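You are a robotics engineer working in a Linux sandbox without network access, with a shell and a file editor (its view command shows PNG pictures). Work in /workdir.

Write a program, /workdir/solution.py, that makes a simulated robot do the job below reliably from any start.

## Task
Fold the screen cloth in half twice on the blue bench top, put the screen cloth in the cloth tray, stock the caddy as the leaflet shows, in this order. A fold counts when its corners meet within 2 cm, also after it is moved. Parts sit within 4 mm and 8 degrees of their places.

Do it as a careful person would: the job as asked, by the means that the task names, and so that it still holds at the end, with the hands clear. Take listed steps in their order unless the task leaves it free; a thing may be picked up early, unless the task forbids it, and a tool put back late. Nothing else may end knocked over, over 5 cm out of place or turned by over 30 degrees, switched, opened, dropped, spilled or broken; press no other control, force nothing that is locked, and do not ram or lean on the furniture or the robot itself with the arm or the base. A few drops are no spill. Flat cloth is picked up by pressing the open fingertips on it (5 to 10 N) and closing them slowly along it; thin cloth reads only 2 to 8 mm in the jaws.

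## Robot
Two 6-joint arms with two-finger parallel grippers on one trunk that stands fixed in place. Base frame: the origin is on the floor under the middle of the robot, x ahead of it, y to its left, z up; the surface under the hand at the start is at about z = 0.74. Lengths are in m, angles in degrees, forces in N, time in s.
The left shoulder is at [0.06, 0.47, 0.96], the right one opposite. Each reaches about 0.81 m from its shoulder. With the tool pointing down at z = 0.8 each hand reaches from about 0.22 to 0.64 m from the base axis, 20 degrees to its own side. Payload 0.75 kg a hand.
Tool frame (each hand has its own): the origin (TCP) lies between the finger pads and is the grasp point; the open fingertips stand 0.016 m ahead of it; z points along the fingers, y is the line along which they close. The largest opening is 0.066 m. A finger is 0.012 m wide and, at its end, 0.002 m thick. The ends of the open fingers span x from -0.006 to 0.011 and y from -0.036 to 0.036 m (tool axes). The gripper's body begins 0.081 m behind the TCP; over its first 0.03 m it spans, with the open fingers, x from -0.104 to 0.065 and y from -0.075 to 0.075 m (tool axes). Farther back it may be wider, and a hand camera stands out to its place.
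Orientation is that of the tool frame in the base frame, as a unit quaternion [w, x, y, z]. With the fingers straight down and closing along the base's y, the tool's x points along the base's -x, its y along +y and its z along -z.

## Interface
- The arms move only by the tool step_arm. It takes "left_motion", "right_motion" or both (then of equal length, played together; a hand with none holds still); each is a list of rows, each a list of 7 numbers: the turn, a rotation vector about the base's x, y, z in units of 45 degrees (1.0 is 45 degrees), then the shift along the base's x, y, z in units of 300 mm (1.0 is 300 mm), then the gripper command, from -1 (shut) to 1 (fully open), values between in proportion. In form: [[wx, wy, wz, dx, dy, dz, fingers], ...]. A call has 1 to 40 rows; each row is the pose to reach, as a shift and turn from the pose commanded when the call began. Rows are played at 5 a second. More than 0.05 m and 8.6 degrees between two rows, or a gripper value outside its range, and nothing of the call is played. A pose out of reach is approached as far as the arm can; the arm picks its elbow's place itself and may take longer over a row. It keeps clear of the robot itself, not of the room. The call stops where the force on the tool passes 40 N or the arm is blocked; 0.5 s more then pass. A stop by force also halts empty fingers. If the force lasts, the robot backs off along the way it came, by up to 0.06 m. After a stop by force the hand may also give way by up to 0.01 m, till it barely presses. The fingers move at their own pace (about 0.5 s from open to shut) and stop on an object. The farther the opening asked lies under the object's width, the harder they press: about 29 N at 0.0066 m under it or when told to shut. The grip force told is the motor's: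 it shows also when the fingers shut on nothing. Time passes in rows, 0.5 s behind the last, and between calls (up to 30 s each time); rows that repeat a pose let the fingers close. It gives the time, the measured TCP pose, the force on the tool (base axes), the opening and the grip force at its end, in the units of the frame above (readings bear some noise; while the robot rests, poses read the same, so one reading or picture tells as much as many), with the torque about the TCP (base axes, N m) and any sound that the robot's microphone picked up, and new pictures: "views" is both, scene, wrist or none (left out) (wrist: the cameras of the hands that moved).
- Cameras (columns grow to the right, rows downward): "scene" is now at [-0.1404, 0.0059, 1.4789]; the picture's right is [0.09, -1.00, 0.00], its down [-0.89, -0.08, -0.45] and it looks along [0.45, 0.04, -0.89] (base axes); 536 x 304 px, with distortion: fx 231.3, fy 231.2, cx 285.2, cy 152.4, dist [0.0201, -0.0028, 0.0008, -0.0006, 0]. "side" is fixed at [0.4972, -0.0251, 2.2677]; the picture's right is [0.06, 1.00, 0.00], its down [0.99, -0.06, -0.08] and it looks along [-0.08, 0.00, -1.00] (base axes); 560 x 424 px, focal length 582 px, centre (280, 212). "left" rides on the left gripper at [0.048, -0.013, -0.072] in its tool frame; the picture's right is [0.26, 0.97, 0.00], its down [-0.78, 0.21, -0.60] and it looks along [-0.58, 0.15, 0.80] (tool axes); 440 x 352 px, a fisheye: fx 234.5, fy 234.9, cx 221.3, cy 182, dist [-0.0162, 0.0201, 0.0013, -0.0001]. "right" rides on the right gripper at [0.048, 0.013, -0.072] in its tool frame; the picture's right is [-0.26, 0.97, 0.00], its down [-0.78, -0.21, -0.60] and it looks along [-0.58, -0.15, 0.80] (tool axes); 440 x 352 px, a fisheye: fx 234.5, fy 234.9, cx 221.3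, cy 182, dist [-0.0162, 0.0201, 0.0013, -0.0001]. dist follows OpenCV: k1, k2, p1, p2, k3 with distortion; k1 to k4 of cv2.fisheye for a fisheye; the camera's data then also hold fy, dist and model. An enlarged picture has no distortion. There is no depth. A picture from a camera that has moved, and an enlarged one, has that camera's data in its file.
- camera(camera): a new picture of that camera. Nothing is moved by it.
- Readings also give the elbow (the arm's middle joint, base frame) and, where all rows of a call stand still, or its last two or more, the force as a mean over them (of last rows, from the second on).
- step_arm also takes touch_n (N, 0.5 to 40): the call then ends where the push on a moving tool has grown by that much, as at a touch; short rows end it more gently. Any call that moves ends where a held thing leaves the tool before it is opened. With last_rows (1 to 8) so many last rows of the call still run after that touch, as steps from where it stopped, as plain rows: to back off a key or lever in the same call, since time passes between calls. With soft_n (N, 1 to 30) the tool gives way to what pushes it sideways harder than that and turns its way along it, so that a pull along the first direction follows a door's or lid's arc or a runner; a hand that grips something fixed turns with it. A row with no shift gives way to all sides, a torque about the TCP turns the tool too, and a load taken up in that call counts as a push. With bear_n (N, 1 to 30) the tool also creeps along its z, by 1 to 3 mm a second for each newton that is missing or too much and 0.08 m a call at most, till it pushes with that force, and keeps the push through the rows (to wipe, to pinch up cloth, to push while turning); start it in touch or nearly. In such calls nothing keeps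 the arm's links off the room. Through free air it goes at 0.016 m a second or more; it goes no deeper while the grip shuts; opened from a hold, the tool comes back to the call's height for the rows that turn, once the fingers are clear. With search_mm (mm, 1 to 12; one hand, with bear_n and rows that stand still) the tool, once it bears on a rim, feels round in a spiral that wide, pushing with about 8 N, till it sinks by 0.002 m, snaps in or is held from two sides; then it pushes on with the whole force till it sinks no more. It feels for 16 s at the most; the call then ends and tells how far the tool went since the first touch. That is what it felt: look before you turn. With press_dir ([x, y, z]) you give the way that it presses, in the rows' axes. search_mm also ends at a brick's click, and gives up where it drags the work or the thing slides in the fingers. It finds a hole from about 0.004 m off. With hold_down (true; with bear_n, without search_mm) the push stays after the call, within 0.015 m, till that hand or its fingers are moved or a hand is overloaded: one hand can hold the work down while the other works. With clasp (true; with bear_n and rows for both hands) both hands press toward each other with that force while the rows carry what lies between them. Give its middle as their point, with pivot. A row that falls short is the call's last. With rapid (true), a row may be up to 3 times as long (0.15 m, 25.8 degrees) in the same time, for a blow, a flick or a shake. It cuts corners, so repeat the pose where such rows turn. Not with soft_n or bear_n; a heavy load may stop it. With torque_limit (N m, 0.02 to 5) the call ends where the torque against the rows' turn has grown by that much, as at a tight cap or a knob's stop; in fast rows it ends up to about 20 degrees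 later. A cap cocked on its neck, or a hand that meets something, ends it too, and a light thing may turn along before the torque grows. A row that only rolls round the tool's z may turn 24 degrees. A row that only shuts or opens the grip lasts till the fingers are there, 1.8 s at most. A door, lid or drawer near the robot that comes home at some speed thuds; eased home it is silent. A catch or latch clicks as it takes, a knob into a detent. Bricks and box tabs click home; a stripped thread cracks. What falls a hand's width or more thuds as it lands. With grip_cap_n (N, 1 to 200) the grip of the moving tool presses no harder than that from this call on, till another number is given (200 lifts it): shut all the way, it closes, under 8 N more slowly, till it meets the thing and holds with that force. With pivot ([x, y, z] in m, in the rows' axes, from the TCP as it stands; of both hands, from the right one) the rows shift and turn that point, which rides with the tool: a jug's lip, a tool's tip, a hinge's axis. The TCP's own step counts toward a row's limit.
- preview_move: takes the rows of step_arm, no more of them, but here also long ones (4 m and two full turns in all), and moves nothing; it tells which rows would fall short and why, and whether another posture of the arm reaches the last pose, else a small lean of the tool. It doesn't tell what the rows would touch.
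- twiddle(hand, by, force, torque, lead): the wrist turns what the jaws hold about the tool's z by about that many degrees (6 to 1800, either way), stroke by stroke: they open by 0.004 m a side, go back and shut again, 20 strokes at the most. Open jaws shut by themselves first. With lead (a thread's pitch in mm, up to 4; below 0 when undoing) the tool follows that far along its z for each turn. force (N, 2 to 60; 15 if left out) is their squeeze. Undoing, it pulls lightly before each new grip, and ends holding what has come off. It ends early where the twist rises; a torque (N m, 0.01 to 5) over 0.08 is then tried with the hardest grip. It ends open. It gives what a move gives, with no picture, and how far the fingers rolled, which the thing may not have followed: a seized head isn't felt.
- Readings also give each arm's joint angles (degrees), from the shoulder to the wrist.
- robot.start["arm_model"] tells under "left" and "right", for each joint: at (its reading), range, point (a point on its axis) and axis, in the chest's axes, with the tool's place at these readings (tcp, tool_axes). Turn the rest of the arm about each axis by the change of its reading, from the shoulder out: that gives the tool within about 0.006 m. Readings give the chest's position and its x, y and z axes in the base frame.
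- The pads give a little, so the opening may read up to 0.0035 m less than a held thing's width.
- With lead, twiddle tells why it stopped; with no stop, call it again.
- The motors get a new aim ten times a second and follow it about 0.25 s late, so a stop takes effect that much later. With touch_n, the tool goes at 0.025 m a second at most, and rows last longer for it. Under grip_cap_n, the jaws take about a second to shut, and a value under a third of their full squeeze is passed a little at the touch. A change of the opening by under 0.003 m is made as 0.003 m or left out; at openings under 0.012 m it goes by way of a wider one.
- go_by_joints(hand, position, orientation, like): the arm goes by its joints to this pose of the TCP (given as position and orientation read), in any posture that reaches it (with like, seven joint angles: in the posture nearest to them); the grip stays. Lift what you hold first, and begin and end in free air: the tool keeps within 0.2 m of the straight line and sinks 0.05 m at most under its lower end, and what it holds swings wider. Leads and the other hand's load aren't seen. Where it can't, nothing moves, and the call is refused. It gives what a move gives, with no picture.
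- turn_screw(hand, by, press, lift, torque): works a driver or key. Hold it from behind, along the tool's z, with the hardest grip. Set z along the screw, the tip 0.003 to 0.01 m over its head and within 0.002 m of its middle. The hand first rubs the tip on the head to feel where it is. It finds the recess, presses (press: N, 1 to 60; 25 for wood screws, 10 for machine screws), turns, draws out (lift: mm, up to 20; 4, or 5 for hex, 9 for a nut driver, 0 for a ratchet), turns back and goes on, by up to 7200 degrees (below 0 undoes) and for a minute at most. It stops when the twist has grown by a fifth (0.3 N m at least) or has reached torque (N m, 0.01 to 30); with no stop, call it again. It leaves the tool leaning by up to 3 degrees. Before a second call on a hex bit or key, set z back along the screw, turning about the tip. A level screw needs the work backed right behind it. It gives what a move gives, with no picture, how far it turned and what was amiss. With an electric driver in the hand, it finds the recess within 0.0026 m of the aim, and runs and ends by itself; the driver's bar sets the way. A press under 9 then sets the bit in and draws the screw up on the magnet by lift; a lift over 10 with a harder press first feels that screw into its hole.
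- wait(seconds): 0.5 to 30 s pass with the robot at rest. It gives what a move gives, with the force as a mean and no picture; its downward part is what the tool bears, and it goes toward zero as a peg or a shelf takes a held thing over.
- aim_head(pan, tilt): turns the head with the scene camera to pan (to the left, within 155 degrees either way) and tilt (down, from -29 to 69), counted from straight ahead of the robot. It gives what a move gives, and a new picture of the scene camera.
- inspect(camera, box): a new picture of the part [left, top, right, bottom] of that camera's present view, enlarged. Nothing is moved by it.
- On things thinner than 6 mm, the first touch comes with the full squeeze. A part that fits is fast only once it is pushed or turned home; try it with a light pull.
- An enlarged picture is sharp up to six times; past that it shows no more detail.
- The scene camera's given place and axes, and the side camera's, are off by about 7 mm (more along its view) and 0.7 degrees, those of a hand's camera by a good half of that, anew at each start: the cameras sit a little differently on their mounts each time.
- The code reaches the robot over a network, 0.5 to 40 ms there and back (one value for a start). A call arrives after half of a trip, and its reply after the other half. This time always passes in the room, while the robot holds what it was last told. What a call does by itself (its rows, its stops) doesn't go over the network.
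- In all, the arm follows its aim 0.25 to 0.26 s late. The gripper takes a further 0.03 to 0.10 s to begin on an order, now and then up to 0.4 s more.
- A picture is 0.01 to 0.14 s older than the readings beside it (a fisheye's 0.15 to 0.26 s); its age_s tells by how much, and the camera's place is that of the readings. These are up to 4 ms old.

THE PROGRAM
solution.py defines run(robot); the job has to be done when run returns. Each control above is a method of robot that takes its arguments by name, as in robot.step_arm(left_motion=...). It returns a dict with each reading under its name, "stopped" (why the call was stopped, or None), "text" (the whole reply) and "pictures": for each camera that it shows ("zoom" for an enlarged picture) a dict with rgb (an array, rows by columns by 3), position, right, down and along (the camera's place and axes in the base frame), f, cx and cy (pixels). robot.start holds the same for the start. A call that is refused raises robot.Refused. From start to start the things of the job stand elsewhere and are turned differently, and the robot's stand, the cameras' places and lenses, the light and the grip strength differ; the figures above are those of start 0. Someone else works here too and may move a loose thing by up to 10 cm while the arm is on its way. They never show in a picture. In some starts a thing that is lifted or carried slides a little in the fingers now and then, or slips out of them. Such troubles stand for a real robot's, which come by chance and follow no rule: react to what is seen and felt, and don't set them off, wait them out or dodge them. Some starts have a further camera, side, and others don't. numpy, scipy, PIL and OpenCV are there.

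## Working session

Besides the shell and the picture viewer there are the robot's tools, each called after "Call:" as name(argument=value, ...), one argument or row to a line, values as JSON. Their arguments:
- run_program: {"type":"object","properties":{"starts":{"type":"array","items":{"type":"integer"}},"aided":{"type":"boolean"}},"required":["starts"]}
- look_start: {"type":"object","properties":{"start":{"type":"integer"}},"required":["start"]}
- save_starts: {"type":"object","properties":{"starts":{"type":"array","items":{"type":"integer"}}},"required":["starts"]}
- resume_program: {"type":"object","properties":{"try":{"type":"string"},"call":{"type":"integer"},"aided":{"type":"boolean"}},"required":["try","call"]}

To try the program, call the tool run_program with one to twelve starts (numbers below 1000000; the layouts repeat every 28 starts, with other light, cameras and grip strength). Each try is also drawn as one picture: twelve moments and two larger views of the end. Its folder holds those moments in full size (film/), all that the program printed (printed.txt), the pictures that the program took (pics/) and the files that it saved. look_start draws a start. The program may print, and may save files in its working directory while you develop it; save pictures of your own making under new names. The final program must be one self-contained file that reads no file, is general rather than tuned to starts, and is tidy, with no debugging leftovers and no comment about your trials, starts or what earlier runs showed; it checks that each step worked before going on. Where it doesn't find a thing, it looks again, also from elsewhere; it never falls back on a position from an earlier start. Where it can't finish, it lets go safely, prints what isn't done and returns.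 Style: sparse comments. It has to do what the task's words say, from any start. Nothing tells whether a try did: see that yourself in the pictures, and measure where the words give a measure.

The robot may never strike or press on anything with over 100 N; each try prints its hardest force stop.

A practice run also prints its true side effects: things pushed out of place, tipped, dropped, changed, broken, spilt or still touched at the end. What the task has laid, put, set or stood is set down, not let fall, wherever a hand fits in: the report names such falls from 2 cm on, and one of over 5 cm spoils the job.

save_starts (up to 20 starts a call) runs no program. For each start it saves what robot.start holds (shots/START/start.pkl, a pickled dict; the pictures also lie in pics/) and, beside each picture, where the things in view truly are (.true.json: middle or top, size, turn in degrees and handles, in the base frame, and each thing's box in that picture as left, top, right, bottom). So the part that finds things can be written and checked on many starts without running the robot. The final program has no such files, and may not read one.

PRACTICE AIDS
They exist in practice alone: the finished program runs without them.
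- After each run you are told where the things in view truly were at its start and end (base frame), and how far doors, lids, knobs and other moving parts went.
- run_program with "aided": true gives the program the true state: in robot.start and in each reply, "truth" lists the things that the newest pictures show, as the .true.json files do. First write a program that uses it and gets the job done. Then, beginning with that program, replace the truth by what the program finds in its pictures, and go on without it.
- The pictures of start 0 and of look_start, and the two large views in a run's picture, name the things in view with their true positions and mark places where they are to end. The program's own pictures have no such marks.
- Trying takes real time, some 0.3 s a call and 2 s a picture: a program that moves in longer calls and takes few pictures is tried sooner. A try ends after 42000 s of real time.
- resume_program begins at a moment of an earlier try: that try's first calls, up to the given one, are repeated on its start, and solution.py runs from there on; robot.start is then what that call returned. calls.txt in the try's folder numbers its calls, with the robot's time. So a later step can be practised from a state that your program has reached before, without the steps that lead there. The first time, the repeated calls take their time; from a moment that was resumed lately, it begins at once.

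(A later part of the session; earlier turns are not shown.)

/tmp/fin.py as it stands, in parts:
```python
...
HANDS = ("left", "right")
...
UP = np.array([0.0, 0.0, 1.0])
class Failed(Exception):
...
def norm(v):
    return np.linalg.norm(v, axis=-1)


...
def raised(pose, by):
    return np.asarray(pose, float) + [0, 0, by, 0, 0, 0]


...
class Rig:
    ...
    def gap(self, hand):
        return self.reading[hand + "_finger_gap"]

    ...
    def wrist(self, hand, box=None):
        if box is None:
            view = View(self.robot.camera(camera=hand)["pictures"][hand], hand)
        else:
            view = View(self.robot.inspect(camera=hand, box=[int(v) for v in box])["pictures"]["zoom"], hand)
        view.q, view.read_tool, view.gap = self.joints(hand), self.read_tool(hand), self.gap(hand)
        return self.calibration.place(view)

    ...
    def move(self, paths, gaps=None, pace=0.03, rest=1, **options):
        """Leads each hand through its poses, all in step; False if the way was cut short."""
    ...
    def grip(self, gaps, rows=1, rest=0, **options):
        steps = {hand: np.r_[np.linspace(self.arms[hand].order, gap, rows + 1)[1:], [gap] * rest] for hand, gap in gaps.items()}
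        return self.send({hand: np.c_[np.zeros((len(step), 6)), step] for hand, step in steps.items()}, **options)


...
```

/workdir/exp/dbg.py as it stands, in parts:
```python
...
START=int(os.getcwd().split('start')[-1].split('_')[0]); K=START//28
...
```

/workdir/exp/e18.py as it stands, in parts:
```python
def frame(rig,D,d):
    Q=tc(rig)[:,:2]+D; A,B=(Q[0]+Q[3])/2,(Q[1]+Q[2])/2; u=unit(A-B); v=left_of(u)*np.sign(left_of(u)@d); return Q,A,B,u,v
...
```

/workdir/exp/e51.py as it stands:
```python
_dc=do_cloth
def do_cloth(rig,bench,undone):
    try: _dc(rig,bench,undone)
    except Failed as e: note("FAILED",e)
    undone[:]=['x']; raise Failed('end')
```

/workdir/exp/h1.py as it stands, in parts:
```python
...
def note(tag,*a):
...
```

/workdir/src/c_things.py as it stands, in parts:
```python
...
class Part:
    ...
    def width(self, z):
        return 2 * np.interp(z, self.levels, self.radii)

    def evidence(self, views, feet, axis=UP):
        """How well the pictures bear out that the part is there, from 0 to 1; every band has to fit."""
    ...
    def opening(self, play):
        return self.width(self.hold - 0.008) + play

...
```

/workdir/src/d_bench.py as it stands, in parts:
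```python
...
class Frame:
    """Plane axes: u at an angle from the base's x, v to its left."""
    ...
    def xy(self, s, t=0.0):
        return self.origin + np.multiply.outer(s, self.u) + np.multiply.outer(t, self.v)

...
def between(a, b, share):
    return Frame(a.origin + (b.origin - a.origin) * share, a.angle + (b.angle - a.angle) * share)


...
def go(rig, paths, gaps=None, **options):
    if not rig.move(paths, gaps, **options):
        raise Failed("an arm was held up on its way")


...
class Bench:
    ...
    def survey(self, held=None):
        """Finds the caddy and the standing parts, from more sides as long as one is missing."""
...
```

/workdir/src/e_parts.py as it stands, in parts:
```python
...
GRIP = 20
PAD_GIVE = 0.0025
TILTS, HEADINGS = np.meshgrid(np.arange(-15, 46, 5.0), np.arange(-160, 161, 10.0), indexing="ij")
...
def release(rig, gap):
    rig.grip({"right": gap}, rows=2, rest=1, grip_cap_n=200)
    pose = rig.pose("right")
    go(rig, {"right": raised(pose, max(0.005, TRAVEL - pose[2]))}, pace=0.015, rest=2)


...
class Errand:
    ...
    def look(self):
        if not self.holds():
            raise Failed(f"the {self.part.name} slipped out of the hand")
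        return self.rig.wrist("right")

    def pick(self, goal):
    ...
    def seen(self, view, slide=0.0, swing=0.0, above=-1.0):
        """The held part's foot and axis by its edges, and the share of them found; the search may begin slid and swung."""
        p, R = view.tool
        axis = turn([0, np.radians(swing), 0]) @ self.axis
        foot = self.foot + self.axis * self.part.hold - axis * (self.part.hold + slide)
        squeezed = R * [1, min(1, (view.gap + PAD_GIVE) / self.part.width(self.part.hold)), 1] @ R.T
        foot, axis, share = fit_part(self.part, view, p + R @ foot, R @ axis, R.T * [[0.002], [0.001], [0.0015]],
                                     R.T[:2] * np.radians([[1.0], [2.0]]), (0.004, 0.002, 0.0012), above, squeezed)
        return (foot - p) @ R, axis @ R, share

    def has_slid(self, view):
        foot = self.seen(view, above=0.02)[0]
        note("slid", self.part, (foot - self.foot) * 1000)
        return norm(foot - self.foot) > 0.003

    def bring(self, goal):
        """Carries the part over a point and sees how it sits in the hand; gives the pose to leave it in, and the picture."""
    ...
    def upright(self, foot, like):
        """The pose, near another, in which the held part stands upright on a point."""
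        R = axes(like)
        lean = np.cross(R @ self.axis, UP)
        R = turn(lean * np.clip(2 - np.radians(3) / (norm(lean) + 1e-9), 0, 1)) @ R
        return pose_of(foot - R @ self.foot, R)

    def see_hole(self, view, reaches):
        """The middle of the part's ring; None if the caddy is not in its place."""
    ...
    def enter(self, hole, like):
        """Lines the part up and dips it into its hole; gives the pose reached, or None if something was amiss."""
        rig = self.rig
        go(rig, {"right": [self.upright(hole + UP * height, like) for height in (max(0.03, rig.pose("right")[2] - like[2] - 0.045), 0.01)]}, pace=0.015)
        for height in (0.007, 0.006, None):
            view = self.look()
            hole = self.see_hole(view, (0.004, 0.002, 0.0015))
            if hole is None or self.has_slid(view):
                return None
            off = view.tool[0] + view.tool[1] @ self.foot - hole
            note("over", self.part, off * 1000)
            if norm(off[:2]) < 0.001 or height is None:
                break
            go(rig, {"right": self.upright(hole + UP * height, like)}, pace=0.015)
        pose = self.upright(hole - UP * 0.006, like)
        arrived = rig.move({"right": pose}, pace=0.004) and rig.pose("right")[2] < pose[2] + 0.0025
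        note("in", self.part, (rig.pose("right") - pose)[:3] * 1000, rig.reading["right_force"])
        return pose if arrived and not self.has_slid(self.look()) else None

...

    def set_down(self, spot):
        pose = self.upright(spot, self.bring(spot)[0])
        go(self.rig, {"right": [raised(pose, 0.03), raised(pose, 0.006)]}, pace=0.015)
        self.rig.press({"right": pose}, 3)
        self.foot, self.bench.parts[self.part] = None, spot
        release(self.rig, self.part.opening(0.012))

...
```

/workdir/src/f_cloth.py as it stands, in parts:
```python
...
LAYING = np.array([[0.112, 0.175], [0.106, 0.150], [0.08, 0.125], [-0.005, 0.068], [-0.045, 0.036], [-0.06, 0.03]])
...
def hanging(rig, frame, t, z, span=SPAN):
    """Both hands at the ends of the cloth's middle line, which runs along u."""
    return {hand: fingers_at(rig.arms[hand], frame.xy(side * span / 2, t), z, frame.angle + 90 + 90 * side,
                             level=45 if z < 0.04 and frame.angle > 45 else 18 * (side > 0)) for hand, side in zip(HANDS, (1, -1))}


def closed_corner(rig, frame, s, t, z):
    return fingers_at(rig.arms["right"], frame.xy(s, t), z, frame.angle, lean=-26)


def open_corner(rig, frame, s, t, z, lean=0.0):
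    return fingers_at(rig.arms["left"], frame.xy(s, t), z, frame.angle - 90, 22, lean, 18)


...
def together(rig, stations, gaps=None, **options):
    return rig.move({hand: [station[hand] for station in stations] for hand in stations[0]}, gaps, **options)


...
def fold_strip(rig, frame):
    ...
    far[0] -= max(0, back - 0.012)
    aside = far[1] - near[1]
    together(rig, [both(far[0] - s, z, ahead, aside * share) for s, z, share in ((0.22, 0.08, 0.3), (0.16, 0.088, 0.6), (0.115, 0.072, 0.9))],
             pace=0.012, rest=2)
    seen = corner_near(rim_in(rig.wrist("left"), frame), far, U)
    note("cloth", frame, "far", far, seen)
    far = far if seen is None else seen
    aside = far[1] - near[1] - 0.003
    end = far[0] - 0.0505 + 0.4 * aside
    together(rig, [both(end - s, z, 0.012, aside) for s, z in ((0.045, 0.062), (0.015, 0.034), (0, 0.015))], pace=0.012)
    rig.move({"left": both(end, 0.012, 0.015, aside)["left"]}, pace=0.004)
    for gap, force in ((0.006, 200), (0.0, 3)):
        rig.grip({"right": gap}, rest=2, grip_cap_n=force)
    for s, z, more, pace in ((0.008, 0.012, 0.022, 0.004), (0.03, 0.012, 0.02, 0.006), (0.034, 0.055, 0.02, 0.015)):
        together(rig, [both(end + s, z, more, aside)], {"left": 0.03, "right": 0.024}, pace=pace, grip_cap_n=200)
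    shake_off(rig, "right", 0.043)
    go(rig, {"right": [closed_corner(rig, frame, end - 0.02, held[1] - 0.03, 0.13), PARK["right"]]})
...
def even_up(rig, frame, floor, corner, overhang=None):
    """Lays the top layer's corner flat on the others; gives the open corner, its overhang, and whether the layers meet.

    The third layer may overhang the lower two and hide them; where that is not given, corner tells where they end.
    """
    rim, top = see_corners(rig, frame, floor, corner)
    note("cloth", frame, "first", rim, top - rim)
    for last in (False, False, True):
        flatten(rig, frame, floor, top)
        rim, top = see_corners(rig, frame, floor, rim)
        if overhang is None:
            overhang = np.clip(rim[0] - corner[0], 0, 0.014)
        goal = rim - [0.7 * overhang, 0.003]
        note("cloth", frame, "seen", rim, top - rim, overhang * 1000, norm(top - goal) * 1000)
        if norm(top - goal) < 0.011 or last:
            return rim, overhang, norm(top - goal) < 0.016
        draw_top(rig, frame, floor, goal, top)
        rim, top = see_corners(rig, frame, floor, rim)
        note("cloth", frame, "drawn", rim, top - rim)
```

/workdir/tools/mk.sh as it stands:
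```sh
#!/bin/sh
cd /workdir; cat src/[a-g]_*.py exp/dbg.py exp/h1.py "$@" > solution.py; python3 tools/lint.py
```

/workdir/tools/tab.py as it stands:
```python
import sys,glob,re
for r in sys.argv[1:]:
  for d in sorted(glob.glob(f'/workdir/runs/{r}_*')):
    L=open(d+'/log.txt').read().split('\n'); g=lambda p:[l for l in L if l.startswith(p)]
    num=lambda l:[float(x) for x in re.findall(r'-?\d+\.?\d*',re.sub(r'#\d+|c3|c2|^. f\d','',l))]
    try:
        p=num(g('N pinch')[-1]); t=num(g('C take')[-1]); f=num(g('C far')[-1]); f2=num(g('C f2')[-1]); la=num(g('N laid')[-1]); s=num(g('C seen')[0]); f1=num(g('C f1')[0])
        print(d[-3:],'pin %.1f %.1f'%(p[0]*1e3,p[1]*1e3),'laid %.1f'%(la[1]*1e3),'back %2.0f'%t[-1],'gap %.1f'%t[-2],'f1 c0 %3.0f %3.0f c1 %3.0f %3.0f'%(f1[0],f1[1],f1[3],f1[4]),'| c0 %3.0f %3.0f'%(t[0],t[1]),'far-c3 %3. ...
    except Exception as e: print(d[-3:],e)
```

```bash
cd /workdir && python3 - <<'E'
p='src/e_parts.py'; s=open(p).read()
s=s.replace('''        squeezed = R * [1, min(1, (view.gap + PAD_GIVE) / self.part.width(self.part.hold)), 1] @ R.T
''','''        width = self.part.width(self.part.hold)
        squeezed = R * [1, (view.gap + 0.001) / width if view.gap < width - PAD_GIVE else 1, 1] @ R.T
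''').replace('PAD_GIVE = 0.0025','PAD_GIVE = 0.0048')
s=s.replace('''        """Lines the part up and dips it into its hole; gives the pose reached, or None if something was amiss."""''','''        """Lines the part up and lowers it into its hole; False if something was amiss."""''')
s=s.replace('''            if hole is None or self.has_slid(view):
                return None
''','''            if hole is None or self.has_slid(view):
                return False
''')
old=s[s.index('        pose = self.upright(hole - UP * 0.006, like)'):s.index('    def set_down')]
new='''        for depth, short, pace in ((0.006, 0.0025, 0.004), (0.0225, 0.0065, 0.006)):
            pose = self.upright(hole - UP * depth, like)
            arrived = rig.move({"right": pose}, pace=pace) and rig.pose("right")[2] < pose[2] + short
            note("in", self.part, (rig.pose("right") - pose)[:3] * 1000, rig.reading["right_force"])
            if not arrived or depth < 0.01 and self.has_slid(self.look()):
                return False
        return True

    def insert(self):
        rig, bench, part = self.rig, self.bench, self.part
        self.pick(bench.hole(part))
        for _ in range(5):
            like, view = self.bring(bench.hole(part))
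            hole = self.see_hole(view, (0.008, 0.004, 0.002, 0.0015))
            if hole is None:
                bench.survey(part)
            elif self.enter(hole, like):
                self.foot = None
                release(rig, part.opening(0.008))
                view = rig.wrist("right")
                self.see_hole(view, (0.004, 0.002, 0.0015))
                note("left", part, part.evidence([view], bench.hole(part)))
                if part.evidence([view], bench.hole(part)) < 0.18:
                    raise Failed(f"the {part.name} does not sit in its hole")
                return bench.seated.append(part)
        raise Failed(f"the {part.name} does not go into its hole")

'''
s=s.replace(old,new)
open(p,'w').write(s)
p='src/f_cloth.py'; s=open(p).read()
s=s.replace('far[0] - 0.0505 + 0.4','far[0] - 0.052 + 0.4').replace('if norm(top - goal) < 0.011 or last','if norm(top - goal) < 0.014 or last')
open(p,'w').write(s)
E
cat > exp/e63.py <<'E'
def lay_strip(rig, line, span, frame):
    top, over = LAYING[0, 1], Frame(frame.xy(0, LAYING[0, 0]), frame.angle)
    together(rig, [hanging(rig, line, 0, z, span) for z in (0.045, 0.1, top)], pace=0.015)
    together(rig, [hanging(rig, between(line, over, k), 0, top, span) for k in np.linspace(0.125, 1, 8)], pace=0.02, rest=6)
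    note("hang", over)
    stations = [hanging(rig, frame, t, z, span) for t, z in LAYING[1:]]
    t, z = LAYING[-1]
    stations[-1]["right"] = closed_corner(rig, frame, -span / 2, t, z)
    if START%2:
        stations += [dict(hanging(rig, frame, tt, zz, span),right=closed_corner(rig, frame, -span / 2, t-0.002, zr)) for tt,zz,zr in ((-0.066,0.014,0.02),(-0.056,0.026,0.02))]
    together(rig, stations, pace=0.012)
    note("laid", [rig.gap(hand) for hand in HANDS])
    rig.grip({"left": 0.03}, rows=2, rest=1, grip_cap_n=200)
    rig.move({"left": raised(rig.pose("left"), 0.04), "right": closed_corner(rig, frame, -span / 2, t, 0.013)}, pace=0.008)
    go(rig, {"left": [hanging(rig, frame, 0.12, 0.15, 0.2)["left"], open_corner(rig, frame, -0.07, 0.17, 0.16)]})
E
python3 tools/tab.py 184 185; tools/mk.sh exp/e63.py exp/e51.py
```

```text
376 pin 2.4 2.4 laid 2.4 back 36 gap 8.4 f1 c0   4   5 c1   3   6 | c0   2   4 far-c3   5   4 | seen c0   2   5 c1   6   4 c2  -4  -1  14 1
377 pin 2.5 2.5 laid 2.3 back 26 gap 4.3 f1 c0   2   9 c1   1   2 | c0 -11  26 far-c3  -9  24 | seen c0 -12  24 c1   0  25 c2 -13  25  11 1
378 pin 2.4 2.4 laid 2.4 back 60 gap 3.8 f1 c0   4   5 c1   4   6 | c0   1   7 far-c3   5   6 | seen c0   2   6 c1   7   7 c2   2  -1  15 1
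379 pin 2.3 2.3 laid 2.3 back 32 gap 4.7 f1 c0   5   5 c1   4   8 | c0   4   4 far-c3   6   5 | seen c0   4   5 c1   3   2 c2  -1  -0  13 1
380 pin 2.3 2.3 laid 2.3 back 34 gap 4.6 f1 c0   4   7 c1   4   8 | c0   2   6 far-c3   5   6 | seen c0   3   6 c1   4   5 c2  -1  -1  15 1
381 pin 2.4 2.4 laid 2.4 back 34 gap 3.8 f1 c0   5   5 c1   5   5 | c0   3   4 far-c3   5   4 | seen c0   3   4 c1   7   0 c2   3   0  14 1
382 pin 2.6 2.6 laid 2.6 back 27 gap 5.8 f1 c0   2  10 c1   2   2 | c0  -4  14 far-c3   1  11 | seen c0  -2  12 c1   7   9 c2   2   6  15 3
383 pin 2.3 2.5 laid 2.3 back 46 gap 4.6 f1 c0   4   8 c1   3   6 | c0   2   8 far-c3   5   6 | seen c0   1   8 c1   5   5 c2   2   2  14 1
384 pin 2.3 2.3 laid 2.2 back 27 gap 4.4 f1 c0   4   6 c1   2   3 | c0  -3  12 far-c3   2  10 | seen c0  -3  10 c1   6  10 c2  -1   9  15 1
385 pin 2.5 2.5 laid 2.5 back 51 gap 4.5 f1 c0   2  10 c1   1   3 | c0  -7  21 far-c3  -2  20 | seen c0  -6  20 c1   5  24 c2  -7  28  11 1
386 pin 2.6 2.6 laid 2.6 back 27 gap 6.3 f1 c0   6   4 c1   4   3 | c0   2   4 far-c3   4   4 | seen c0   7   2 c1   6  -3 c2   0  -6  15 1
387 pin 2.4 2.4 laid 2.4 back 34 gap 8.6 f1 c0   4   9 c1   1   2 | c0  -2  12 far-c3   1  11 | seen c0  -1  11 c1   5   5 c2  -2   1  14 1
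388 pin 2.5 2.4 laid 2.4 back 34 gap 6.9 f1 c0   2   6 c1   1   3 | c0   1   6 far-c3   4   4 | seen c0   1   6 c1   7   5 c2   5   2  14 1
390 pin 2.5 2.5 laid 2.5 back 70 gap 4.4 f1 c0   3   8 c1   2   2 | c0  -6  12 far-c3   2  10 | seen c0  -4   9 c1   8   9 c2   6   7  14 1
391 pin 2.5 2.5 laid 2.5 back 32 gap 8.7 f1 c0   3   3 c1   2   3 | c0   1   5 far-c3   4   5 | seen c0   1   4 c1  11  -2 c2 -153 -69   9 1
392 pin 2.5 2.5 laid 2.2 back 27 gap 5.0 f1 c0   3   7 c1   3   6 | c0  -3  12 far-c3   2  10 | seen c0   1   6 c1  16   4 c2  15 -12  21 3
393 pin 2.2 2.5 laid 2.5 back 27 gap 3.0 f1 c0   4   5 c1   3   3 | c0   2   6 far-c3   4   5 | seen c0   2   6 c1   6  -2 c2   2  -6  15 1
394 pin 2.4 2.5 laid 2.4 back 27 gap 8.6 f1 c0   3   5 c1   2   2 | c0  -0   6 far-c3   4   5 | seen c0  -1   7 c1   4   3 c2   2  -1  13 1
395 pin 2.6 2.6 laid 2.6 back 27 gap 2.9 f1 c0   4   7 c1   4   5 | c0   1   8 far-c3   4   7 | seen c0   1   8 c1  10   3 c2   3  -1  14 1
396 pin 2.7 2.7 laid 2.7 back 50 gap 4.2 f1 c0   3   5 c1   1   3 | c0 -12  24 far-c3  -7  22 | seen c0 -11  19 c1  10  20 c2   4  20  13 1
397 pin 5.8 5.4 laid 2.4 back 64 gap 6.7 f1 c0   3  11 c1   1   3 | c0  -1  11 far-c3   2  10 | seen c0   0  11 c1  10  10 c2   5   8  15 1
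398 pin 2.5 2.5 laid 2.5 back 90 gap 6.7 f1 c0   4   9 c1   3   6 | c0  -0   9 far-c3   5   7 | seen c0  -0   9 c1  14   2 c2   7  -2  16 1
399 pin 2.5 2.5 laid 2.5 back 27 gap 4.7 f1 c0   4   8 c1   1   5 | c0   3   8 far-c3   4   7 | seen c0   3   8 c1  24  -1 c2  24  -8  10 3
400 pin 2.6 2.6 laid 2.6 back 27 gap 3.8 f1 c0   4   9 c1   3   9 | c0   0  10 far-c3   4   9 | seen c0   1  10 c1  13   8 c2  11  -2  13 1
```

Call:
run_program(
  starts=[401,402,403,404,405,406,407,408,409,410,411,412],
  aided=true,
)

```text
start 401: the program ran to its end; ended at 239 s after 151 calls; force stops 0; side effects: none; picture: runs/190_start401/film.png
truly, at the start (base frame, m): screen cloth middle [0.484, 0.059, 0.741], its own corners [[0.342, 0.216, 0.741], [0.327, -0.082, 0.741], [0.625, -0.092, 0.742], [0.638, 0.196, 0.741]], 100% lying open; blue bench top top [0.585, 0.025, 0.74], turned -90.0 degrees; cloth tray inside top [0.435, 0.36, 0.744], turned -90.0 degrees; cleaning caddy middle [0.507, -0.409, 0.754], turned -89.0 degrees; solvent bottle middle [0.352, -0.357, 0.793], turned -1.0 degrees; screen spray middle [0.339, -0.222, 0.794], turned 50.0 degrees; finger cot tube middle [0.291, -0.343, 0.775], turned -10.0 degrees; air blower middle [0.602, -0.226, 0.794], turned 103.0 degrees; swab tube middle [0.274, -0.485, 0.783], turned -42.0 degrees; lens brush middle [0.284, -0.113, 0.78], turned 97.0 degrees; inspection torch middle [0.351, -0.512, 0.782], turned 6.0 degrees; sticker tub middle [0.36, -0.143, 0.769], turned -89.0 degrees; cloth tray middle [0.435, 0.36, 0.752], turned -90.0 degrees
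truly, at the end (base frame, m): screen cloth middle [0.434, 0.383, 0.748], its own corners [[0.503, 0.312, 0.747], [0.504, 0.314, 0.754], [0.503, 0.318, 0.76], [0.501, 0.316, 0.745]], 26% lying open; blue bench top top [0.585, 0.025, 0.74], turned -90.0 degrees; cloth tray inside top [0.435, 0.36, 0.744], turned -90.0 degrees; cleaning caddy middle [0.507, -0.409, 0.754], turned -89.0 degrees; solvent bottle middle [0.352, -0.357, 0.793], turned -1.0 degrees; screen spray middle [0.339, -0.222, 0.794], turned 50.0 degrees; finger cot tube middle [0.291, -0.343, 0.775], turned -10.0 degrees; air blower middle [0.602, -0.226, 0.794], turned 103.0 degrees; swab tube middle [0.274, -0.485, 0.783], turned -42.0 degrees; lens brush middle [0.284, -0.113, 0.78], turned 97.0 degrees; inspection torch middle [0.351, -0.512, 0.782], turned 6.0 degrees; sticker tub middle [0.36, -0.143, 0.769], turned -89.0 degrees; cloth tray middle [0.435, 0.36, 0.752], turned -90.0 degrees; red lead middle [0.392, -0.915, 0.742]
Stopped: end. Not done: x.

start 402: the program ran to its end; ended at 223 s after 149 calls; force stops 0; side effects: none; picture: runs/190_start402/film.png
truly, at the start (base frame, m): screen cloth middle [0.427, 0.119, 0.741], its own corners [[0.254, 0.241, 0.741], [0.304, -0.053, 0.741], [0.598, 0.002, 0.742], [0.548, 0.286, 0.741]], 100% lying open; blue bench top top [0.585, 0.075, 0.74], turned -90.0 degrees; cloth tray inside top [0.435, 0.41, 0.744], turned -90.0 degrees; cleaning caddy middle [0.546, -0.3, 0.754], turned 111.0 degrees; solvent bottle middle [0.306, -0.212, 0.793], turned 126.0 degrees; screen spray middle [0.442, -0.128, 0.794], turned 157.0 degrees; finger cot tube middle [0.386, -0.201, 0.775], turned 99.0 degrees; air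 blower middle [0.305, -0.398, 0.794], turned 1.0 degrees; swab tube middle [0.361, -0.3, 0.783], turned -80.0 degrees; lens brush middle [0.324, -0.114, 0.78], turned -101.0 degrees; inspection torch middle [0.319, -0.469, 0.782], turned -78.0 degrees; sticker tub middle [0.269, -0.044, 0.769], turned -130.0 degrees; cloth tray middle [0.435, 0.41, 0.752], turned -90.0 degrees
truly, at the end (base frame, m): screen cloth middle [0.437, 0.43, 0.749], its own corners [[0.52, 0.39, 0.746], [0.528, 0.377, 0.745], [0.525, 0.379, 0.76], [0.511, 0.39, 0.745]], 27% lying open; blue bench top top [0.585, 0.075, 0.74], turned -90.0 degrees; cloth tray inside top [0.435, 0.41, 0.744], turned -90.0 degrees; cleaning caddy middle [0.546, -0.3, 0.754], turned 111.0 degrees; solvent bottle middle [0.306, -0.212, 0.793], turned 126.0 degrees; screen spray middle [0.442, -0.128, 0.794], turned 157.0 degrees; finger cot tube middle [0.386, -0.201, 0.775], turned 99.0 degrees; air blower middle [0.305, -0.398, 0.794], turned 1.0 degrees; swab tube middle [0.361, -0.3, 0.783], turned -80.0 degrees; lens brush middle [0.324, -0.114, 0.78], turned -101.0 degrees; inspection torch middle [0.319, -0.469, 0.782], turned -78.0 degrees; sticker tub middle [0.269, -0.044, 0.769], turned -130.0 degrees; cloth tray middle [0.435, 0.41, 0.752], turned -90.0 degrees; red lead middle [0.392, -0.865, 0.742]; red power plug middle [0.54, -0.83, 0.745], turned -90.0 degrees
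Stopped: end. Not done: x.

start 403: the program ran to its end; ended at 227 s after 148 calls; force stops 0; side effects: none; picture: runs/190_start403/film.png
truly, at the start (base frame, m): screen cloth middle [0.395, 0.195, 0.741], its own corners [[0.235, 0.333, 0.741], [0.256, 0.036, 0.741], [0.554, 0.062, 0.742], [0.531, 0.35, 0.741]], 100% lying open; blue bench top top [0.535, 0.175, 0.74], turned -90.0 degrees; cloth tray inside top [0.385, 0.51, 0.744], turned -90.0 degrees; cleaning caddy middle [0.422, -0.049, 0.754], turned -177.0 degrees; solvent bottle middle [0.464, -0.297, 0.793], turned -41.0 degrees; screen spray middle [0.249, -0.109, 0.794], turned -102.0 degrees; finger cot tube middle [0.285, -0.393, 0.775], turned -169.0 degrees; air blower middle [0.25, -0.183, 0.794], turned -151.0 degrees; swab tube middle [0.261, -0.28, 0.783], turned -174.0 degrees; lens brush middle [0.224, -0.006, 0.78], turned 94.0 degrees; inspection torch middle [0.389, -0.315, 0.782], turned -103.0 degrees; sticker tub middle [0.361, -0.199, 0.769], turned 160.0 degrees; cloth tray middle [0.385, 0.51, 0.752], turned -90.0 degrees; leaflet middle [0.702, -0.071, 0.873], turned -94.0 degrees
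truly, at the end (base frame, m): screen cloth middle [0.379, 0.53, 0.748], its own corners [[0.454, 0.466, 0.746], [0.458, 0.466, 0.756], [0.456, 0.469, 0.759], [0.446, 0.467, 0.745]], 26% lying open; blue bench top top [0.535, 0.175, 0.74], turned -90.0 degrees; cloth tray inside top [0.385, 0.51, 0.744], turned -90.0 degrees; cleaning caddy middle [0.422, -0.049, 0.754], turned -177.0 degrees; solvent bottle middle [0.464, -0.297, 0.793], turned -41.0 degrees; screen spray middle [0.249, -0.109, 0.794], turned -102.0 degrees; finger cot tube middle [0.285, -0.393, 0.775], turned -169.0 degrees; air blower middle [0.25, -0.183, 0.794], turned -151.0 degrees; swab tube middle [0.261, -0.28, 0.783], turned -174.0 degrees; lens brush middle [0.224, -0.006, 0.78], turned 94.0 degrees; inspection torch middle [0.389, -0.315, 0.782], turned -103.0 degrees; sticker tub middle [0.361, -0.199, 0.769], turned 160.0 degrees; cloth tray middle [0.385, 0.51, 0.752], turned -90.0 degrees; red lead middle [0.342, -0.765, 0.742]; red power plug middle [0.49, -0.73, 0.745], turned -90.0 degrees; red usb plug middle [0.488, -0.8, 0.744], turned -90.0 degrees
Stopped: end. Not done: x.

start 404: the program ran to its end; ended at 229 s after 143 calls; force stops 0; side effects: none; picture: runs/190_start404/film.png
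truly, at the start (base frame, m): screen cloth middle [0.349, 0.152, 0.741], its own corners [[0.192, 0.293, 0.741], [0.207, -0.004, 0.741], [0.505, 0.016, 0.742], [0.488, 0.304, 0.741]], 100% lying open; blue bench top top [0.535, 0.125, 0.74], turned -90.0 degrees; cloth tray inside top [0.385, 0.46, 0.744], turned -90.0 degrees; cleaning caddy middle [0.508, -0.132, 0.754], turned -95.0 degrees; solvent bottle middle [0.233, -0.319, 0.793], turned -108.0 degrees; screen spray middle [0.429, -0.371, 0.794], turned -19.0 degrees; finger cot tube middle [0.327, -0.307, 0.775], turned -68.0 degrees; air blower middle [0.236, -0.238, 0.794], turned 32.0 degrees; swab tube middle [0.372, -0.219, 0.783], turned -176.0 degrees; lens brush middle [0.336, -0.16, 0.78], turned -105.0 degrees; inspection torch middle [0.222, -0.15, 0.782], turned -155.0 degrees; sticker tub middle [0.344, -0.044, 0.769], turned -70.0 degrees; leaflet middle [0.711, -0.136, 0.873], turned -91.0 degrees
truly, at the end (base frame, m): screen cloth middle [0.381, 0.481, 0.748], its own corners [[0.451, 0.418, 0.747], [0.454, 0.407, 0.757], [0.454, 0.413, 0.76], [0.446, 0.42, 0.745]], 26% lying open; blue bench top top [0.535, 0.125, 0.74], turned -90.0 degrees; cloth tray inside top [0.385, 0.46, 0.744], turned -90.0 degrees; cleaning caddy middle [0.508, -0.132, 0.754], turned -95.0 degrees; solvent bottle middle [0.233, -0.319, 0.793], turned -108.0 degrees; screen spray middle [0.429, -0.371, 0.794], turned -19.0 degrees; finger cot tube middle [0.327, -0.307, 0.775], turned -68.0 degrees; air blower middle [0.236, -0.238, 0.794], turned 32.0 degrees; swab tube middle [0.372, -0.219, 0.783], turned -176.0 degrees; lens brush middle [0.336, -0.16, 0.78], turned -105.0 degrees; inspection torch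 middle [0.222, -0.15, 0.782], turned -155.0 degrees; sticker tub middle [0.344, -0.044, 0.769], turned -70.0 degrees; cloth tray middle [0.385, 0.46, 0.752], turned -90.0 degrees; red lead middle [0.342, -0.815, 0.742]; red power plug middle [0.49, -0.78, 0.745], turned -90.0 degrees; red usb plug middle [0.488, -0.85, 0.744], turned -90.0 degrees
Stopped: end. Not done: x.

start 405: the program ran to its end; ended at 231 s after 148 calls; force stops 0; side effects: none; picture: runs/190_start405/film.png
truly, at the start (base frame, m): screen cloth middle [0.431, 0.151, 0.741], its own corners [[0.252, 0.264, 0.741], [0.317, -0.027, 0.741], [0.608, 0.043, 0.742], [0.543, 0.324, 0.741]], 100% lying open; blue bench top top [0.535, 0.125, 0.74], turned -90.0 degrees; cloth tray inside top [0.385, 0.46, 0.744], turned -90.0 degrees; cleaning caddy middle [0.472, -0.172, 0.754], turned -92.0 degrees; solvent bottle middle [0.342, -0.077, 0.793], turned -86.0 degrees; screen spray middle [0.338, -0.431, 0.794], turned -49.0 degrees; finger cot tube middle [0.345, -0.168, 0.775], turned -21.0 degrees; air blower middle [0.256, -0.334, 0.794], turned 72.0 degrees; swab tube middle [0.23, -0.096, 0.783], turned 22.0 degrees; lens brush middle [0.288, -0.23, 0.78], turned -86.0 degrees; inspection torch middle [0.328, -0.281, 0.782], turned 94.0 degrees; sticker tub middle [0.421, -0.399, 0.769], turned 11.0 degrees; leaflet middle [0.735, -0.096, 0.873], turned -96.0 degrees
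truly, at the end (base frame, m): screen cloth middle [0.379, 0.478, 0.748], its own corners [[0.449, 0.412, 0.747], [0.452, 0.41, 0.755], [0.45, 0.412, 0.759], [0.446, 0.413, 0.745]], 26% lying open; blue bench top top [0.535, 0.125, 0.74], turned -90.0 degrees; cloth tray inside top [0.385, 0.46, 0.744], turned -90.0 degrees; cleaning caddy middle [0.472, -0.172, 0.754], turned -92.0 degrees; solvent bottle middle [0.342, -0.077, 0.793], turned -86.0 degrees; screen spray middle [0.338, -0.431, 0.794], turned -49.0 degrees; finger cot tube middle [0.345, -0.168, 0.775], turned -21.0 degrees; air blower middle [0.256, -0.334, 0.794], turned 72.0 degrees; swab tube middle [0.23, -0.096, 0.783], turned 22.0 degrees; lens brush middle [0.288, -0.23, 0.78], turned -86.0 degrees; inspection torch middle [0.328, -0.281, 0.782], turned 94.0 degrees; sticker tub middle [0.421, -0.399, 0.769], turned 11.0 degrees; cloth tray middle [0.385, 0.46, 0.752], turned -90.0 degrees; red lead middle [0.342, -0.815, 0.742]; red power plug middle [0.49, -0.78, 0.745], turned -90.0 degrees; red usb plug middle [0.488, -0.85, 0.744], turned -90.0 degrees
Stopped: end. Not done: x.

start 406: the program ran to its end; ended at 269 s after 168 calls; force stops 0; side effects: none; picture: runs/190_start406/film.png
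truly, at the start (base frame, m): screen cloth middle [0.368, 0.153, 0.741], its own corners [[0.193, 0.272, 0.741], [0.248, -0.021, 0.741], [0.541, 0.039, 0.742], [0.486, 0.322, 0.741]], 100% lying open; blue bench top top [0.535, 0.125, 0.74], turned -90.0 degrees; cloth tray inside top [0.385, 0.46, 0.744], turned -90.0 degrees; cleaning caddy middle [0.511, -0.208, 0.754], turned -101.0 degrees; solvent bottle middle [0.384, -0.248, 0.793], turned -149.0 degrees; screen spray middle [0.277, -0.182, 0.794], turned -45.0 degrees; finger cot tube middle [0.344, -0.182, 0.775], turned 98.0 degrees; air blower middle [0.362, -0.045, 0.794], turned 105.0 degrees; swab tube middle [0.209, -0.012, 0.783], turned 150.0 degrees; lens brush middle [0.224, -0.096, 0.78], turned -2.0 degrees; inspection torch middle [0.318, -0.275, 0.782], turned 176.0 degrees; sticker tub middle [0.383, -0.396, 0.769], turned -143.0 degrees
truly, at the end (base frame, m): screen cloth middle [0.384, 0.481, 0.748], its own corners [[0.462, 0.426, 0.746], [0.463, 0.412, 0.747], [0.466, 0.428, 0.76], [0.452, 0.426, 0.745]], 27% lying open; blue bench top top [0.535, 0.125, 0.74], turned -90.0 degrees; cloth tray inside top [0.385, 0.46, 0.744], turned -90.0 degrees; cleaning caddy middle [0.511, -0.208, 0.754], turned -101.0 degrees; solvent bottle middle [0.384, -0.248, 0.793], turned -149.0 degrees; screen spray middle [0.277, -0.182, 0.794], turned -45.0 degrees; finger cot tube middle [0.344, -0.182, 0.775], turned 98.0 degrees; air blower middle [0.274, -0.353, 0.794], turned 75.0 degrees; swab tube middle [0.209, -0.012, 0.783], turned 150.0 degrees; lens brush middle [0.224, -0.096, 0.78], turned -2.0 degrees; inspection torch middle [0.318, -0.275, 0.782], turned 176.0 degrees; sticker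 tub middle [0.383, -0.396, 0.769], turned -143.0 degrees; cloth tray middle [0.385, 0.46, 0.752], turned -90.0 degrees; red lead middle [0.342, -0.815, 0.742]; red power plug middle [0.49, -0.78, 0.745], turned -90.0 degrees; red usb plug middle [0.488, -0.85, 0.744], turned -90.0 degrees
Stopped: end. Not done: x.

start 407: the program ran to its end; ended at 223 s after 146 calls; force stops 0; side effects: none; picture: runs/190_start407/film.png
truly, at the start (base frame, m): screen cloth middle [0.467, 0.057, 0.741], its own corners [[0.309, 0.198, 0.741], [0.325, -0.1, 0.741], [0.623, -0.079, 0.742], [0.606, 0.209, 0.741]], 100% lying open; blue bench top top [0.585, 0.025, 0.74], turned -90.0 degrees; cloth tray inside top [0.435, 0.36, 0.744], turned -90.0 degrees; cleaning caddy middle [0.585, -0.282, 0.754], turned -89.0 degrees; solvent bottle middle [0.546, -0.467, 0.793], turned 120.0 degrees; screen spray middle [0.347, -0.14, 0.794], turned -118.0 degrees; finger cot tube middle [0.433, -0.196, 0.775], turned -109.0 degrees; air blower middle [0.339, -0.456, 0.794], turned -77.0 degrees; swab tube middle [0.383, -0.323, 0.783], turned 75.0 degrees; lens brush middle [0.282, -0.282, 0.78], turned -89.0 degrees; inspection torch middle [0.331, -0.317, 0.782], turned 164.0 degrees; sticker tub middle [0.282, -0.205, 0.769], turned 43.0 degrees; leaflet middle [0.766, -0.265, 0.873], turned -90.0 degrees
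truly, at the end (base frame, m): screen cloth middle [0.439, 0.374, 0.748], its own corners [[0.512, 0.314, 0.746], [0.514, 0.299, 0.748], [0.518, 0.315, 0.757], [0.508, 0.317, 0.745]], 27% lying open; blue bench top top [0.585, 0.025, 0.74], turned -90.0 degrees; cloth tray inside top [0.435, 0.36, 0.744], turned -90.0 degrees; cleaning caddy middle [0.585, -0.282, 0.754], turned -89.0 degrees; solvent bottle middle [0.546, -0.467, 0.793], turned 120.0 degrees; screen spray middle [0.347, -0.14, 0.794], turned -118.0 degrees; finger cot tube middle [0.433, -0.196, 0.775], turned -109.0 degrees; air blower middle [0.339, -0.456, 0.794], turned -77.0 degrees; swab tube middle [0.383, -0.323, 0.783], turned 75.0 degrees; lens brush middle [0.282, -0.282, 0.78], turned -89.0 degrees; inspection torch middle [0.331, -0.317, 0.782], turned 164.0 degrees; sticker tub middle [0.282, -0.205, 0.769], turned 43.0 degrees; cloth tray middle [0.435, 0.36, 0.752], turned -90.0 degrees; red lead middle [0.392, -0.915, 0.742]
Stopped: end. Not done: x.

start 408: the program ran to its end; ended at 226 s after 145 calls; force stops 0; side effects: none; picture: runs/190_start408/film.png
truly, at the start (base frame, m): screen cloth middle [0.413, 0.089, 0.741], its own corners [[0.252, 0.225, 0.741], [0.276, -0.071, 0.741], [0.573, -0.042, 0.742], [0.548, 0.245, 0.741]], 100% lying open; blue bench top top [0.585, 0.075, 0.74], turned -90.0 degrees; cloth tray inside top [0.435, 0.41, 0.744], turned -90.0 degrees; cleaning caddy middle [0.533, -0.369, 0.754], turned 97.0 degrees; solvent bottle middle [0.293, -0.338, 0.793], turned -163.0 degrees; screen spray middle [0.26, -0.239, 0.794], turned -27.0 degrees; finger cot tube middle [0.279, -0.181, 0.775], turned -73.0 degrees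; air blower middle [0.379, -0.098, 0.794], turned 19.0 degrees; swab tube middle [0.403, -0.449, 0.783], turned -125.0 degrees; lens brush middle [0.349, -0.46, 0.78], turned -29.0 degrees; inspection torch middle [0.447, -0.131, 0.782], turned 4.0 degrees; sticker tub middle [0.381, -0.336, 0.769], turned -53.0 degrees; leaflet middle [0.752, -0.184, 0.873], turned -83.0 degrees
truly, at the end (base frame, m): screen cloth middle [0.433, 0.441, 0.748], its own corners [[0.506, 0.386, 0.746], [0.513, 0.371, 0.747], [0.511, 0.374, 0.759], [0.499, 0.388, 0.745]], 27% lying open; blue bench top top [0.585, 0.075, 0.74], turned -90.0 degrees; cloth tray inside top [0.435, 0.41, 0.744], turned -90.0 degrees; cleaning caddy middle [0.533, -0.369, 0.754], turned 97.0 degrees; solvent bottle middle [0.293, -0.338, 0.793], turned -163.0 degrees; screen spray middle [0.26, -0.239, 0.794], turned -27.0 degrees; finger cot tube middle [0.279, -0.181, 0.775], turned -73.0 degrees; air blower middle [0.379, -0.098, 0.794], turned 19.0 degrees; swab tube middle [0.403, -0.449, 0.783], turned -125.0 degrees; lens brush middle [0.349, -0.46, 0.78], turned -29.0 degrees; inspection torch middle [0.447, -0.131, 0.782], turned 4.0 degrees; sticker tub middle [0.381, -0.336, 0.769], turned -53.0 degrees; cloth tray middle [0.435, 0.41, 0.752], turned -90.0 degrees; red lead middle [0.392, -0.865, 0.742]; red power plug middle [0.54, -0.83, 0.745], turned -90.0 degrees
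Stopped: end. Not done: x.

start 409: the program ran to its end; ended at 229 s after 154 calls; force stops 0; side effects: none; picture: runs/190_start409/film.png
truly, at the start (base frame, m): screen cloth middle [0.397, 0.068, 0.741], its own corners [[0.251, 0.221, 0.741], [0.243, -0.077, 0.741], [0.542, -0.08, 0.742], [0.548, 0.209, 0.741]], 100% lying open; blue bench top top [0.535, 0.025, 0.74], turned -90.0 degrees; cloth tray inside top [0.385, 0.36, 0.744], turned -90.0 degrees; cleaning caddy middle [0.518, -0.411, 0.754], turned -89.0 degrees; solvent bottle middle [0.387, -0.519, 0.793], turned 156.0 degrees; screen spray middle [0.293, -0.296, 0.794], turned 68.0 degrees; finger cot tube middle [0.39, -0.396, 0.775], turned -9.0 degrees; air blower middle [0.233, -0.199, 0.794], turned 111.0 degrees; swab tube middle [0.442, -0.143, 0.783], turned 63.0 degrees; lens brush middle [0.293, -0.406, 0.78], turned -78.0 degrees; inspection torch middle [0.352, -0.225, 0.782], turned -46.0 degrees; sticker tub middle [0.233, -0.339, 0.769], turned -1.0 degrees; cloth tray middle [0.385, 0.36, 0.752], turned -90.0 degrees
truly, at the end (base frame, m): screen cloth middle [0.378, 0.377, 0.75], its own corners [[0.46, 0.321, 0.745], [0.473, 0.319, 0.745], [0.379, 0.437, 0.765], [0.448, 0.315, 0.745]], 26% lying open; blue bench top top [0.535, 0.025, 0.74], turned -90.0 degrees; cloth tray inside top [0.385, 0.36, 0.744], turned -90.0 degrees; cleaning caddy middle [0.518, -0.411, 0.754], turned -89.0 degrees; solvent bottle middle [0.387, -0.519, 0.793], turned 156.0 degrees; screen spray middle [0.293, -0.296, 0.794], turned 68.0 degrees; finger cot tube middle [0.39, -0.396, 0.775], turned -9.0 degrees; air blower middle [0.233, -0.199, 0.794], turned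 111.0 degrees; swab tube middle [0.442, -0.143, 0.783], turned 63.0 degrees; lens brush middle [0.293, -0.406, 0.78], turned -78.0 degrees; inspection torch middle [0.352, -0.225, 0.782], turned -46.0 degrees; sticker tub middle [0.233, -0.339, 0.769], turned -1.0 degrees; cloth tray middle [0.385, 0.36, 0.752], turned -90.0 degrees; red lead middle [0.342, -0.915, 0.742]; red power plug middle [0.49, -0.88, 0.745], turned -90.0 degrees
Stopped: end. Not done: x.

start 410: the program ran to its end; ended at 266 s after 170 calls; force stops 1, the hardest at 40 N; side effects: none; picture: runs/190_start410/film.png
truly, at the start (base frame, m): screen cloth middle [0.49, 0.107, 0.741], its own corners [[0.336, 0.251, 0.741], [0.345, -0.047, 0.741], [0.644, -0.032, 0.742], [0.632, 0.256, 0.741]], 100% lying open; blue bench top top [0.585, 0.075, 0.74], turned -90.0 degrees; cloth tray inside top [0.435, 0.41, 0.744], turned -90.0 degrees; cleaning caddy middle [0.569, -0.259, 0.754], turned -99.0 degrees; solvent bottle middle [0.334, -0.463, 0.793], turned -127.0 degrees; screen spray middle [0.4, -0.434, 0.794], turned -120.0 degrees; finger cot tube middle [0.354, -0.286, 0.775], turned -148.0 degrees; air blower middle [0.296, -0.357, 0.794], turned 49.0 degrees; swab tube middle [0.342, -0.114, 0.783], turned -29.0 degrees; lens brush middle [0.455, -0.205, 0.78], turned 36.0 degrees; inspection torch middle [0.454, -0.121, 0.782], turned -91.0 degrees; sticker tub middle [0.39, -0.174, 0.769], turned -39.0 degrees
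truly, at the end (base frame, m): screen cloth middle [0.418, 0.421, 0.749], its own corners [[0.515, 0.363, 0.745], [0.516, 0.367, 0.756], [0.389, 0.486, 0.761], [0.486, 0.36, 0.745]], 28% lying open; blue bench top top [0.585, 0.075, 0.74], turned -90.0 degrees; cloth tray inside top [0.435, 0.41, 0.744], turned -90.0 degrees; cleaning caddy middle [0.569, -0.259, 0.754], turned -99.0 degrees; solvent bottle middle [0.334, -0.463, 0.793], turned -127.0 degrees; screen spray middle [0.4, -0.434, 0.794], turned -120.0 degrees; finger cot tube middle [0.354, -0.286, 0.775], turned -148.0 degrees; air blower middle [0.296, -0.357, 0.794], turned 49.0 degrees; swab tube middle [0.342, -0.114, 0.783], turned -29.0 degrees; lens brush middle [0.455, -0.205, 0.78], turned 36.0 degrees; inspection torch middle [0.301, -0.197, 0.782], turned -85.0 degrees; sticker tub middle [0.39, -0.174, 0.769], turned -39.0 degrees; cloth tray middle [0.435, 0.41, 0.752], turned -90.0 degrees; red lead middle [0.392, -0.865, 0.742]; red power plug middle [0.54, -0.83, 0.745], turned -90.0 degrees
Stopped: end. Not done: x.

start 411: the program ran to its end; ended at 216 s after 141 calls; force stops 0; side effects: none; picture: runs/190_start411/film.png
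truly, at the start (base frame, m): screen cloth middle [0.407, 0.12, 0.741], its own corners [[0.243, 0.253, 0.741], [0.273, -0.043, 0.741], [0.57, -0.008, 0.742], [0.539, 0.279, 0.741]], 100% lying open; blue bench top top [0.585, 0.075, 0.74], turned -90.0 degrees; cloth tray inside top [0.435, 0.41, 0.744], turned -90.0 degrees; cleaning caddy middle [0.554, -0.308, 0.754], turned -65.0 degrees; solvent bottle middle [0.398, -0.307, 0.793], turned 50.0 degrees; screen spray middle [0.264, -0.337, 0.794], turned -171.0 degrees; finger cot tube middle [0.329, -0.388, 0.775], turned 166.0 degrees; air blower middle [0.293, -0.264, 0.794], turned 148.0 degrees; swab tube middle [0.291, -0.1, 0.783], turned -156.0 degrees; lens brush middle [0.447, -0.135, 0.78], turned -152.0 degrees; inspection torch middle [0.368, -0.442, 0.782], turned 43.0 degrees; sticker tub middle [0.385, -0.114, 0.769], turned -142.0 degrees; leaflet middle [0.774, -0.225, 0.873], turned -90.0 degrees; cloth tray middle [0.435, 0.41, 0.752], turned -90.0 degrees
truly, at the end (base frame, m): screen cloth middle [0.429, 0.43, 0.748], its own corners [[0.502, 0.363, 0.746], [0.501, 0.362, 0.757], [0.502, 0.368, 0.76], [0.497, 0.364, 0.745]], 26% lying open; blue bench top top [0.585, 0.075, 0.74], turned -90.0 degrees; cloth tray inside top [0.435, 0.41, 0.744], turned -90.0 degrees; cleaning caddy middle [0.554, -0.308, 0.754], turned -65.0 degrees; solvent bottle middle [0.398, -0.307, 0.793], turned 50.0 degrees; screen spray middle [0.264, -0.337, 0.794], turned -171.0 degrees; finger cot tube middle [0.329, -0.388, 0.775], turned 166.0 degrees; air blower middle [0.293, -0.264, 0.794], turned 148.0 degrees; swab tube middle [0.291, -0.1, 0.783], turned -156.0 degrees; lens brush middle [0.447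, -0.135, 0.78], turned -152.0 degrees; inspection torch middle [0.368, -0.442, 0.782], turned 43.0 degrees; sticker tub middle [0.385, -0.114, 0.769], turned -142.0 degrees; cloth tray middle [0.435, 0.41, 0.752], turned -90.0 degrees; red lead middle [0.392, -0.865, 0.742]; red power plug middle [0.54, -0.83, 0.745], turned -90.0 degrees
Stopped: end. Not done: x.

start 412: the program ran to its end; ended at 220 s after 148 calls; force stops 0; side effects: none; picture: runs/190_start412/film.png
truly, at the start (base frame, m): screen cloth middle [0.37, 0.07, 0.741], its own corners [[0.224, 0.223, 0.741], [0.217, -0.075, 0.741], [0.515, -0.077, 0.742], [0.52, 0.211, 0.741]], 100% lying open; blue bench top top [0.535, 0.025, 0.74], turned -90.0 degrees; cloth tray inside top [0.385, 0.36, 0.744], turned -90.0 degrees; cleaning caddy middle [0.467, -0.262, 0.754], turned 93.0 degrees; solvent bottle middle [0.257, -0.424, 0.793], turned 174.0 degrees; screen spray middle [0.313, -0.15, 0.794], turned 85.0 degrees; finger cot tube middle [0.232, -0.357, 0.775], turned 167.0 degrees; air blower middle [0.338, -0.209, 0.794], turned -83.0 degrees; swab tube middle [0.231, -0.295, 0.783], turned 140.0 degrees; lens brush middle [0.286, -0.298, 0.78], turned 160.0 degrees; inspection torch middle [0.346, -0.378, 0.782], turned -127.0 degrees; sticker tub middle [0.342, -0.321, 0.769], turned -13.0 degrees; cloth tray middle [0.385, 0.36, 0.752], turned -90.0 degrees; leaflet middle [0.695, -0.257, 0.873], turned -85.0 degrees
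truly, at the end (base frame, m): screen cloth middle [0.381, 0.371, 0.748], its own corners [[0.458, 0.31, 0.746], [0.457, 0.303, 0.756], [0.456, 0.318, 0.76], [0.454, 0.31, 0.745]], 27% lying open; blue bench top top [0.535, 0.025, 0.74], turned -90.0 degrees; cloth tray inside top [0.385, 0.36, 0.744], turned -90.0 degrees; cleaning caddy middle [0.467, -0.262, 0.754], turned 93.0 degrees; solvent bottle middle [0.257, -0.424, 0.793], turned 174.0 degrees; screen spray middle [0.313, -0.15, 0.794], turned 85.0 degrees; finger cot tube middle [0.232, -0.357, 0.775], turned 167.0 degrees; air blower middle [0.338, -0.209, 0.794], turned -83.0 degrees; swab tube middle [0.231, -0.295, 0.783], turned 140.0 degrees; lens brush middle [0.286, -0.298, 0.78], turned 160.0 degrees; inspection torch middle [0.346, -0.378, 0.782], turned -127.0 degrees; sticker tub middle [0.342, -0.321, 0.769], turned -13.0 degrees; cloth tray middle [0.385, 0.36, 0.752], turned -90.0 degrees; red lead middle [0.342, -0.915, 0.742]; red power plug middle [0.49, -0.88, 0.745], turned -90.0 degrees
Stopped: end. Not done: x.
```

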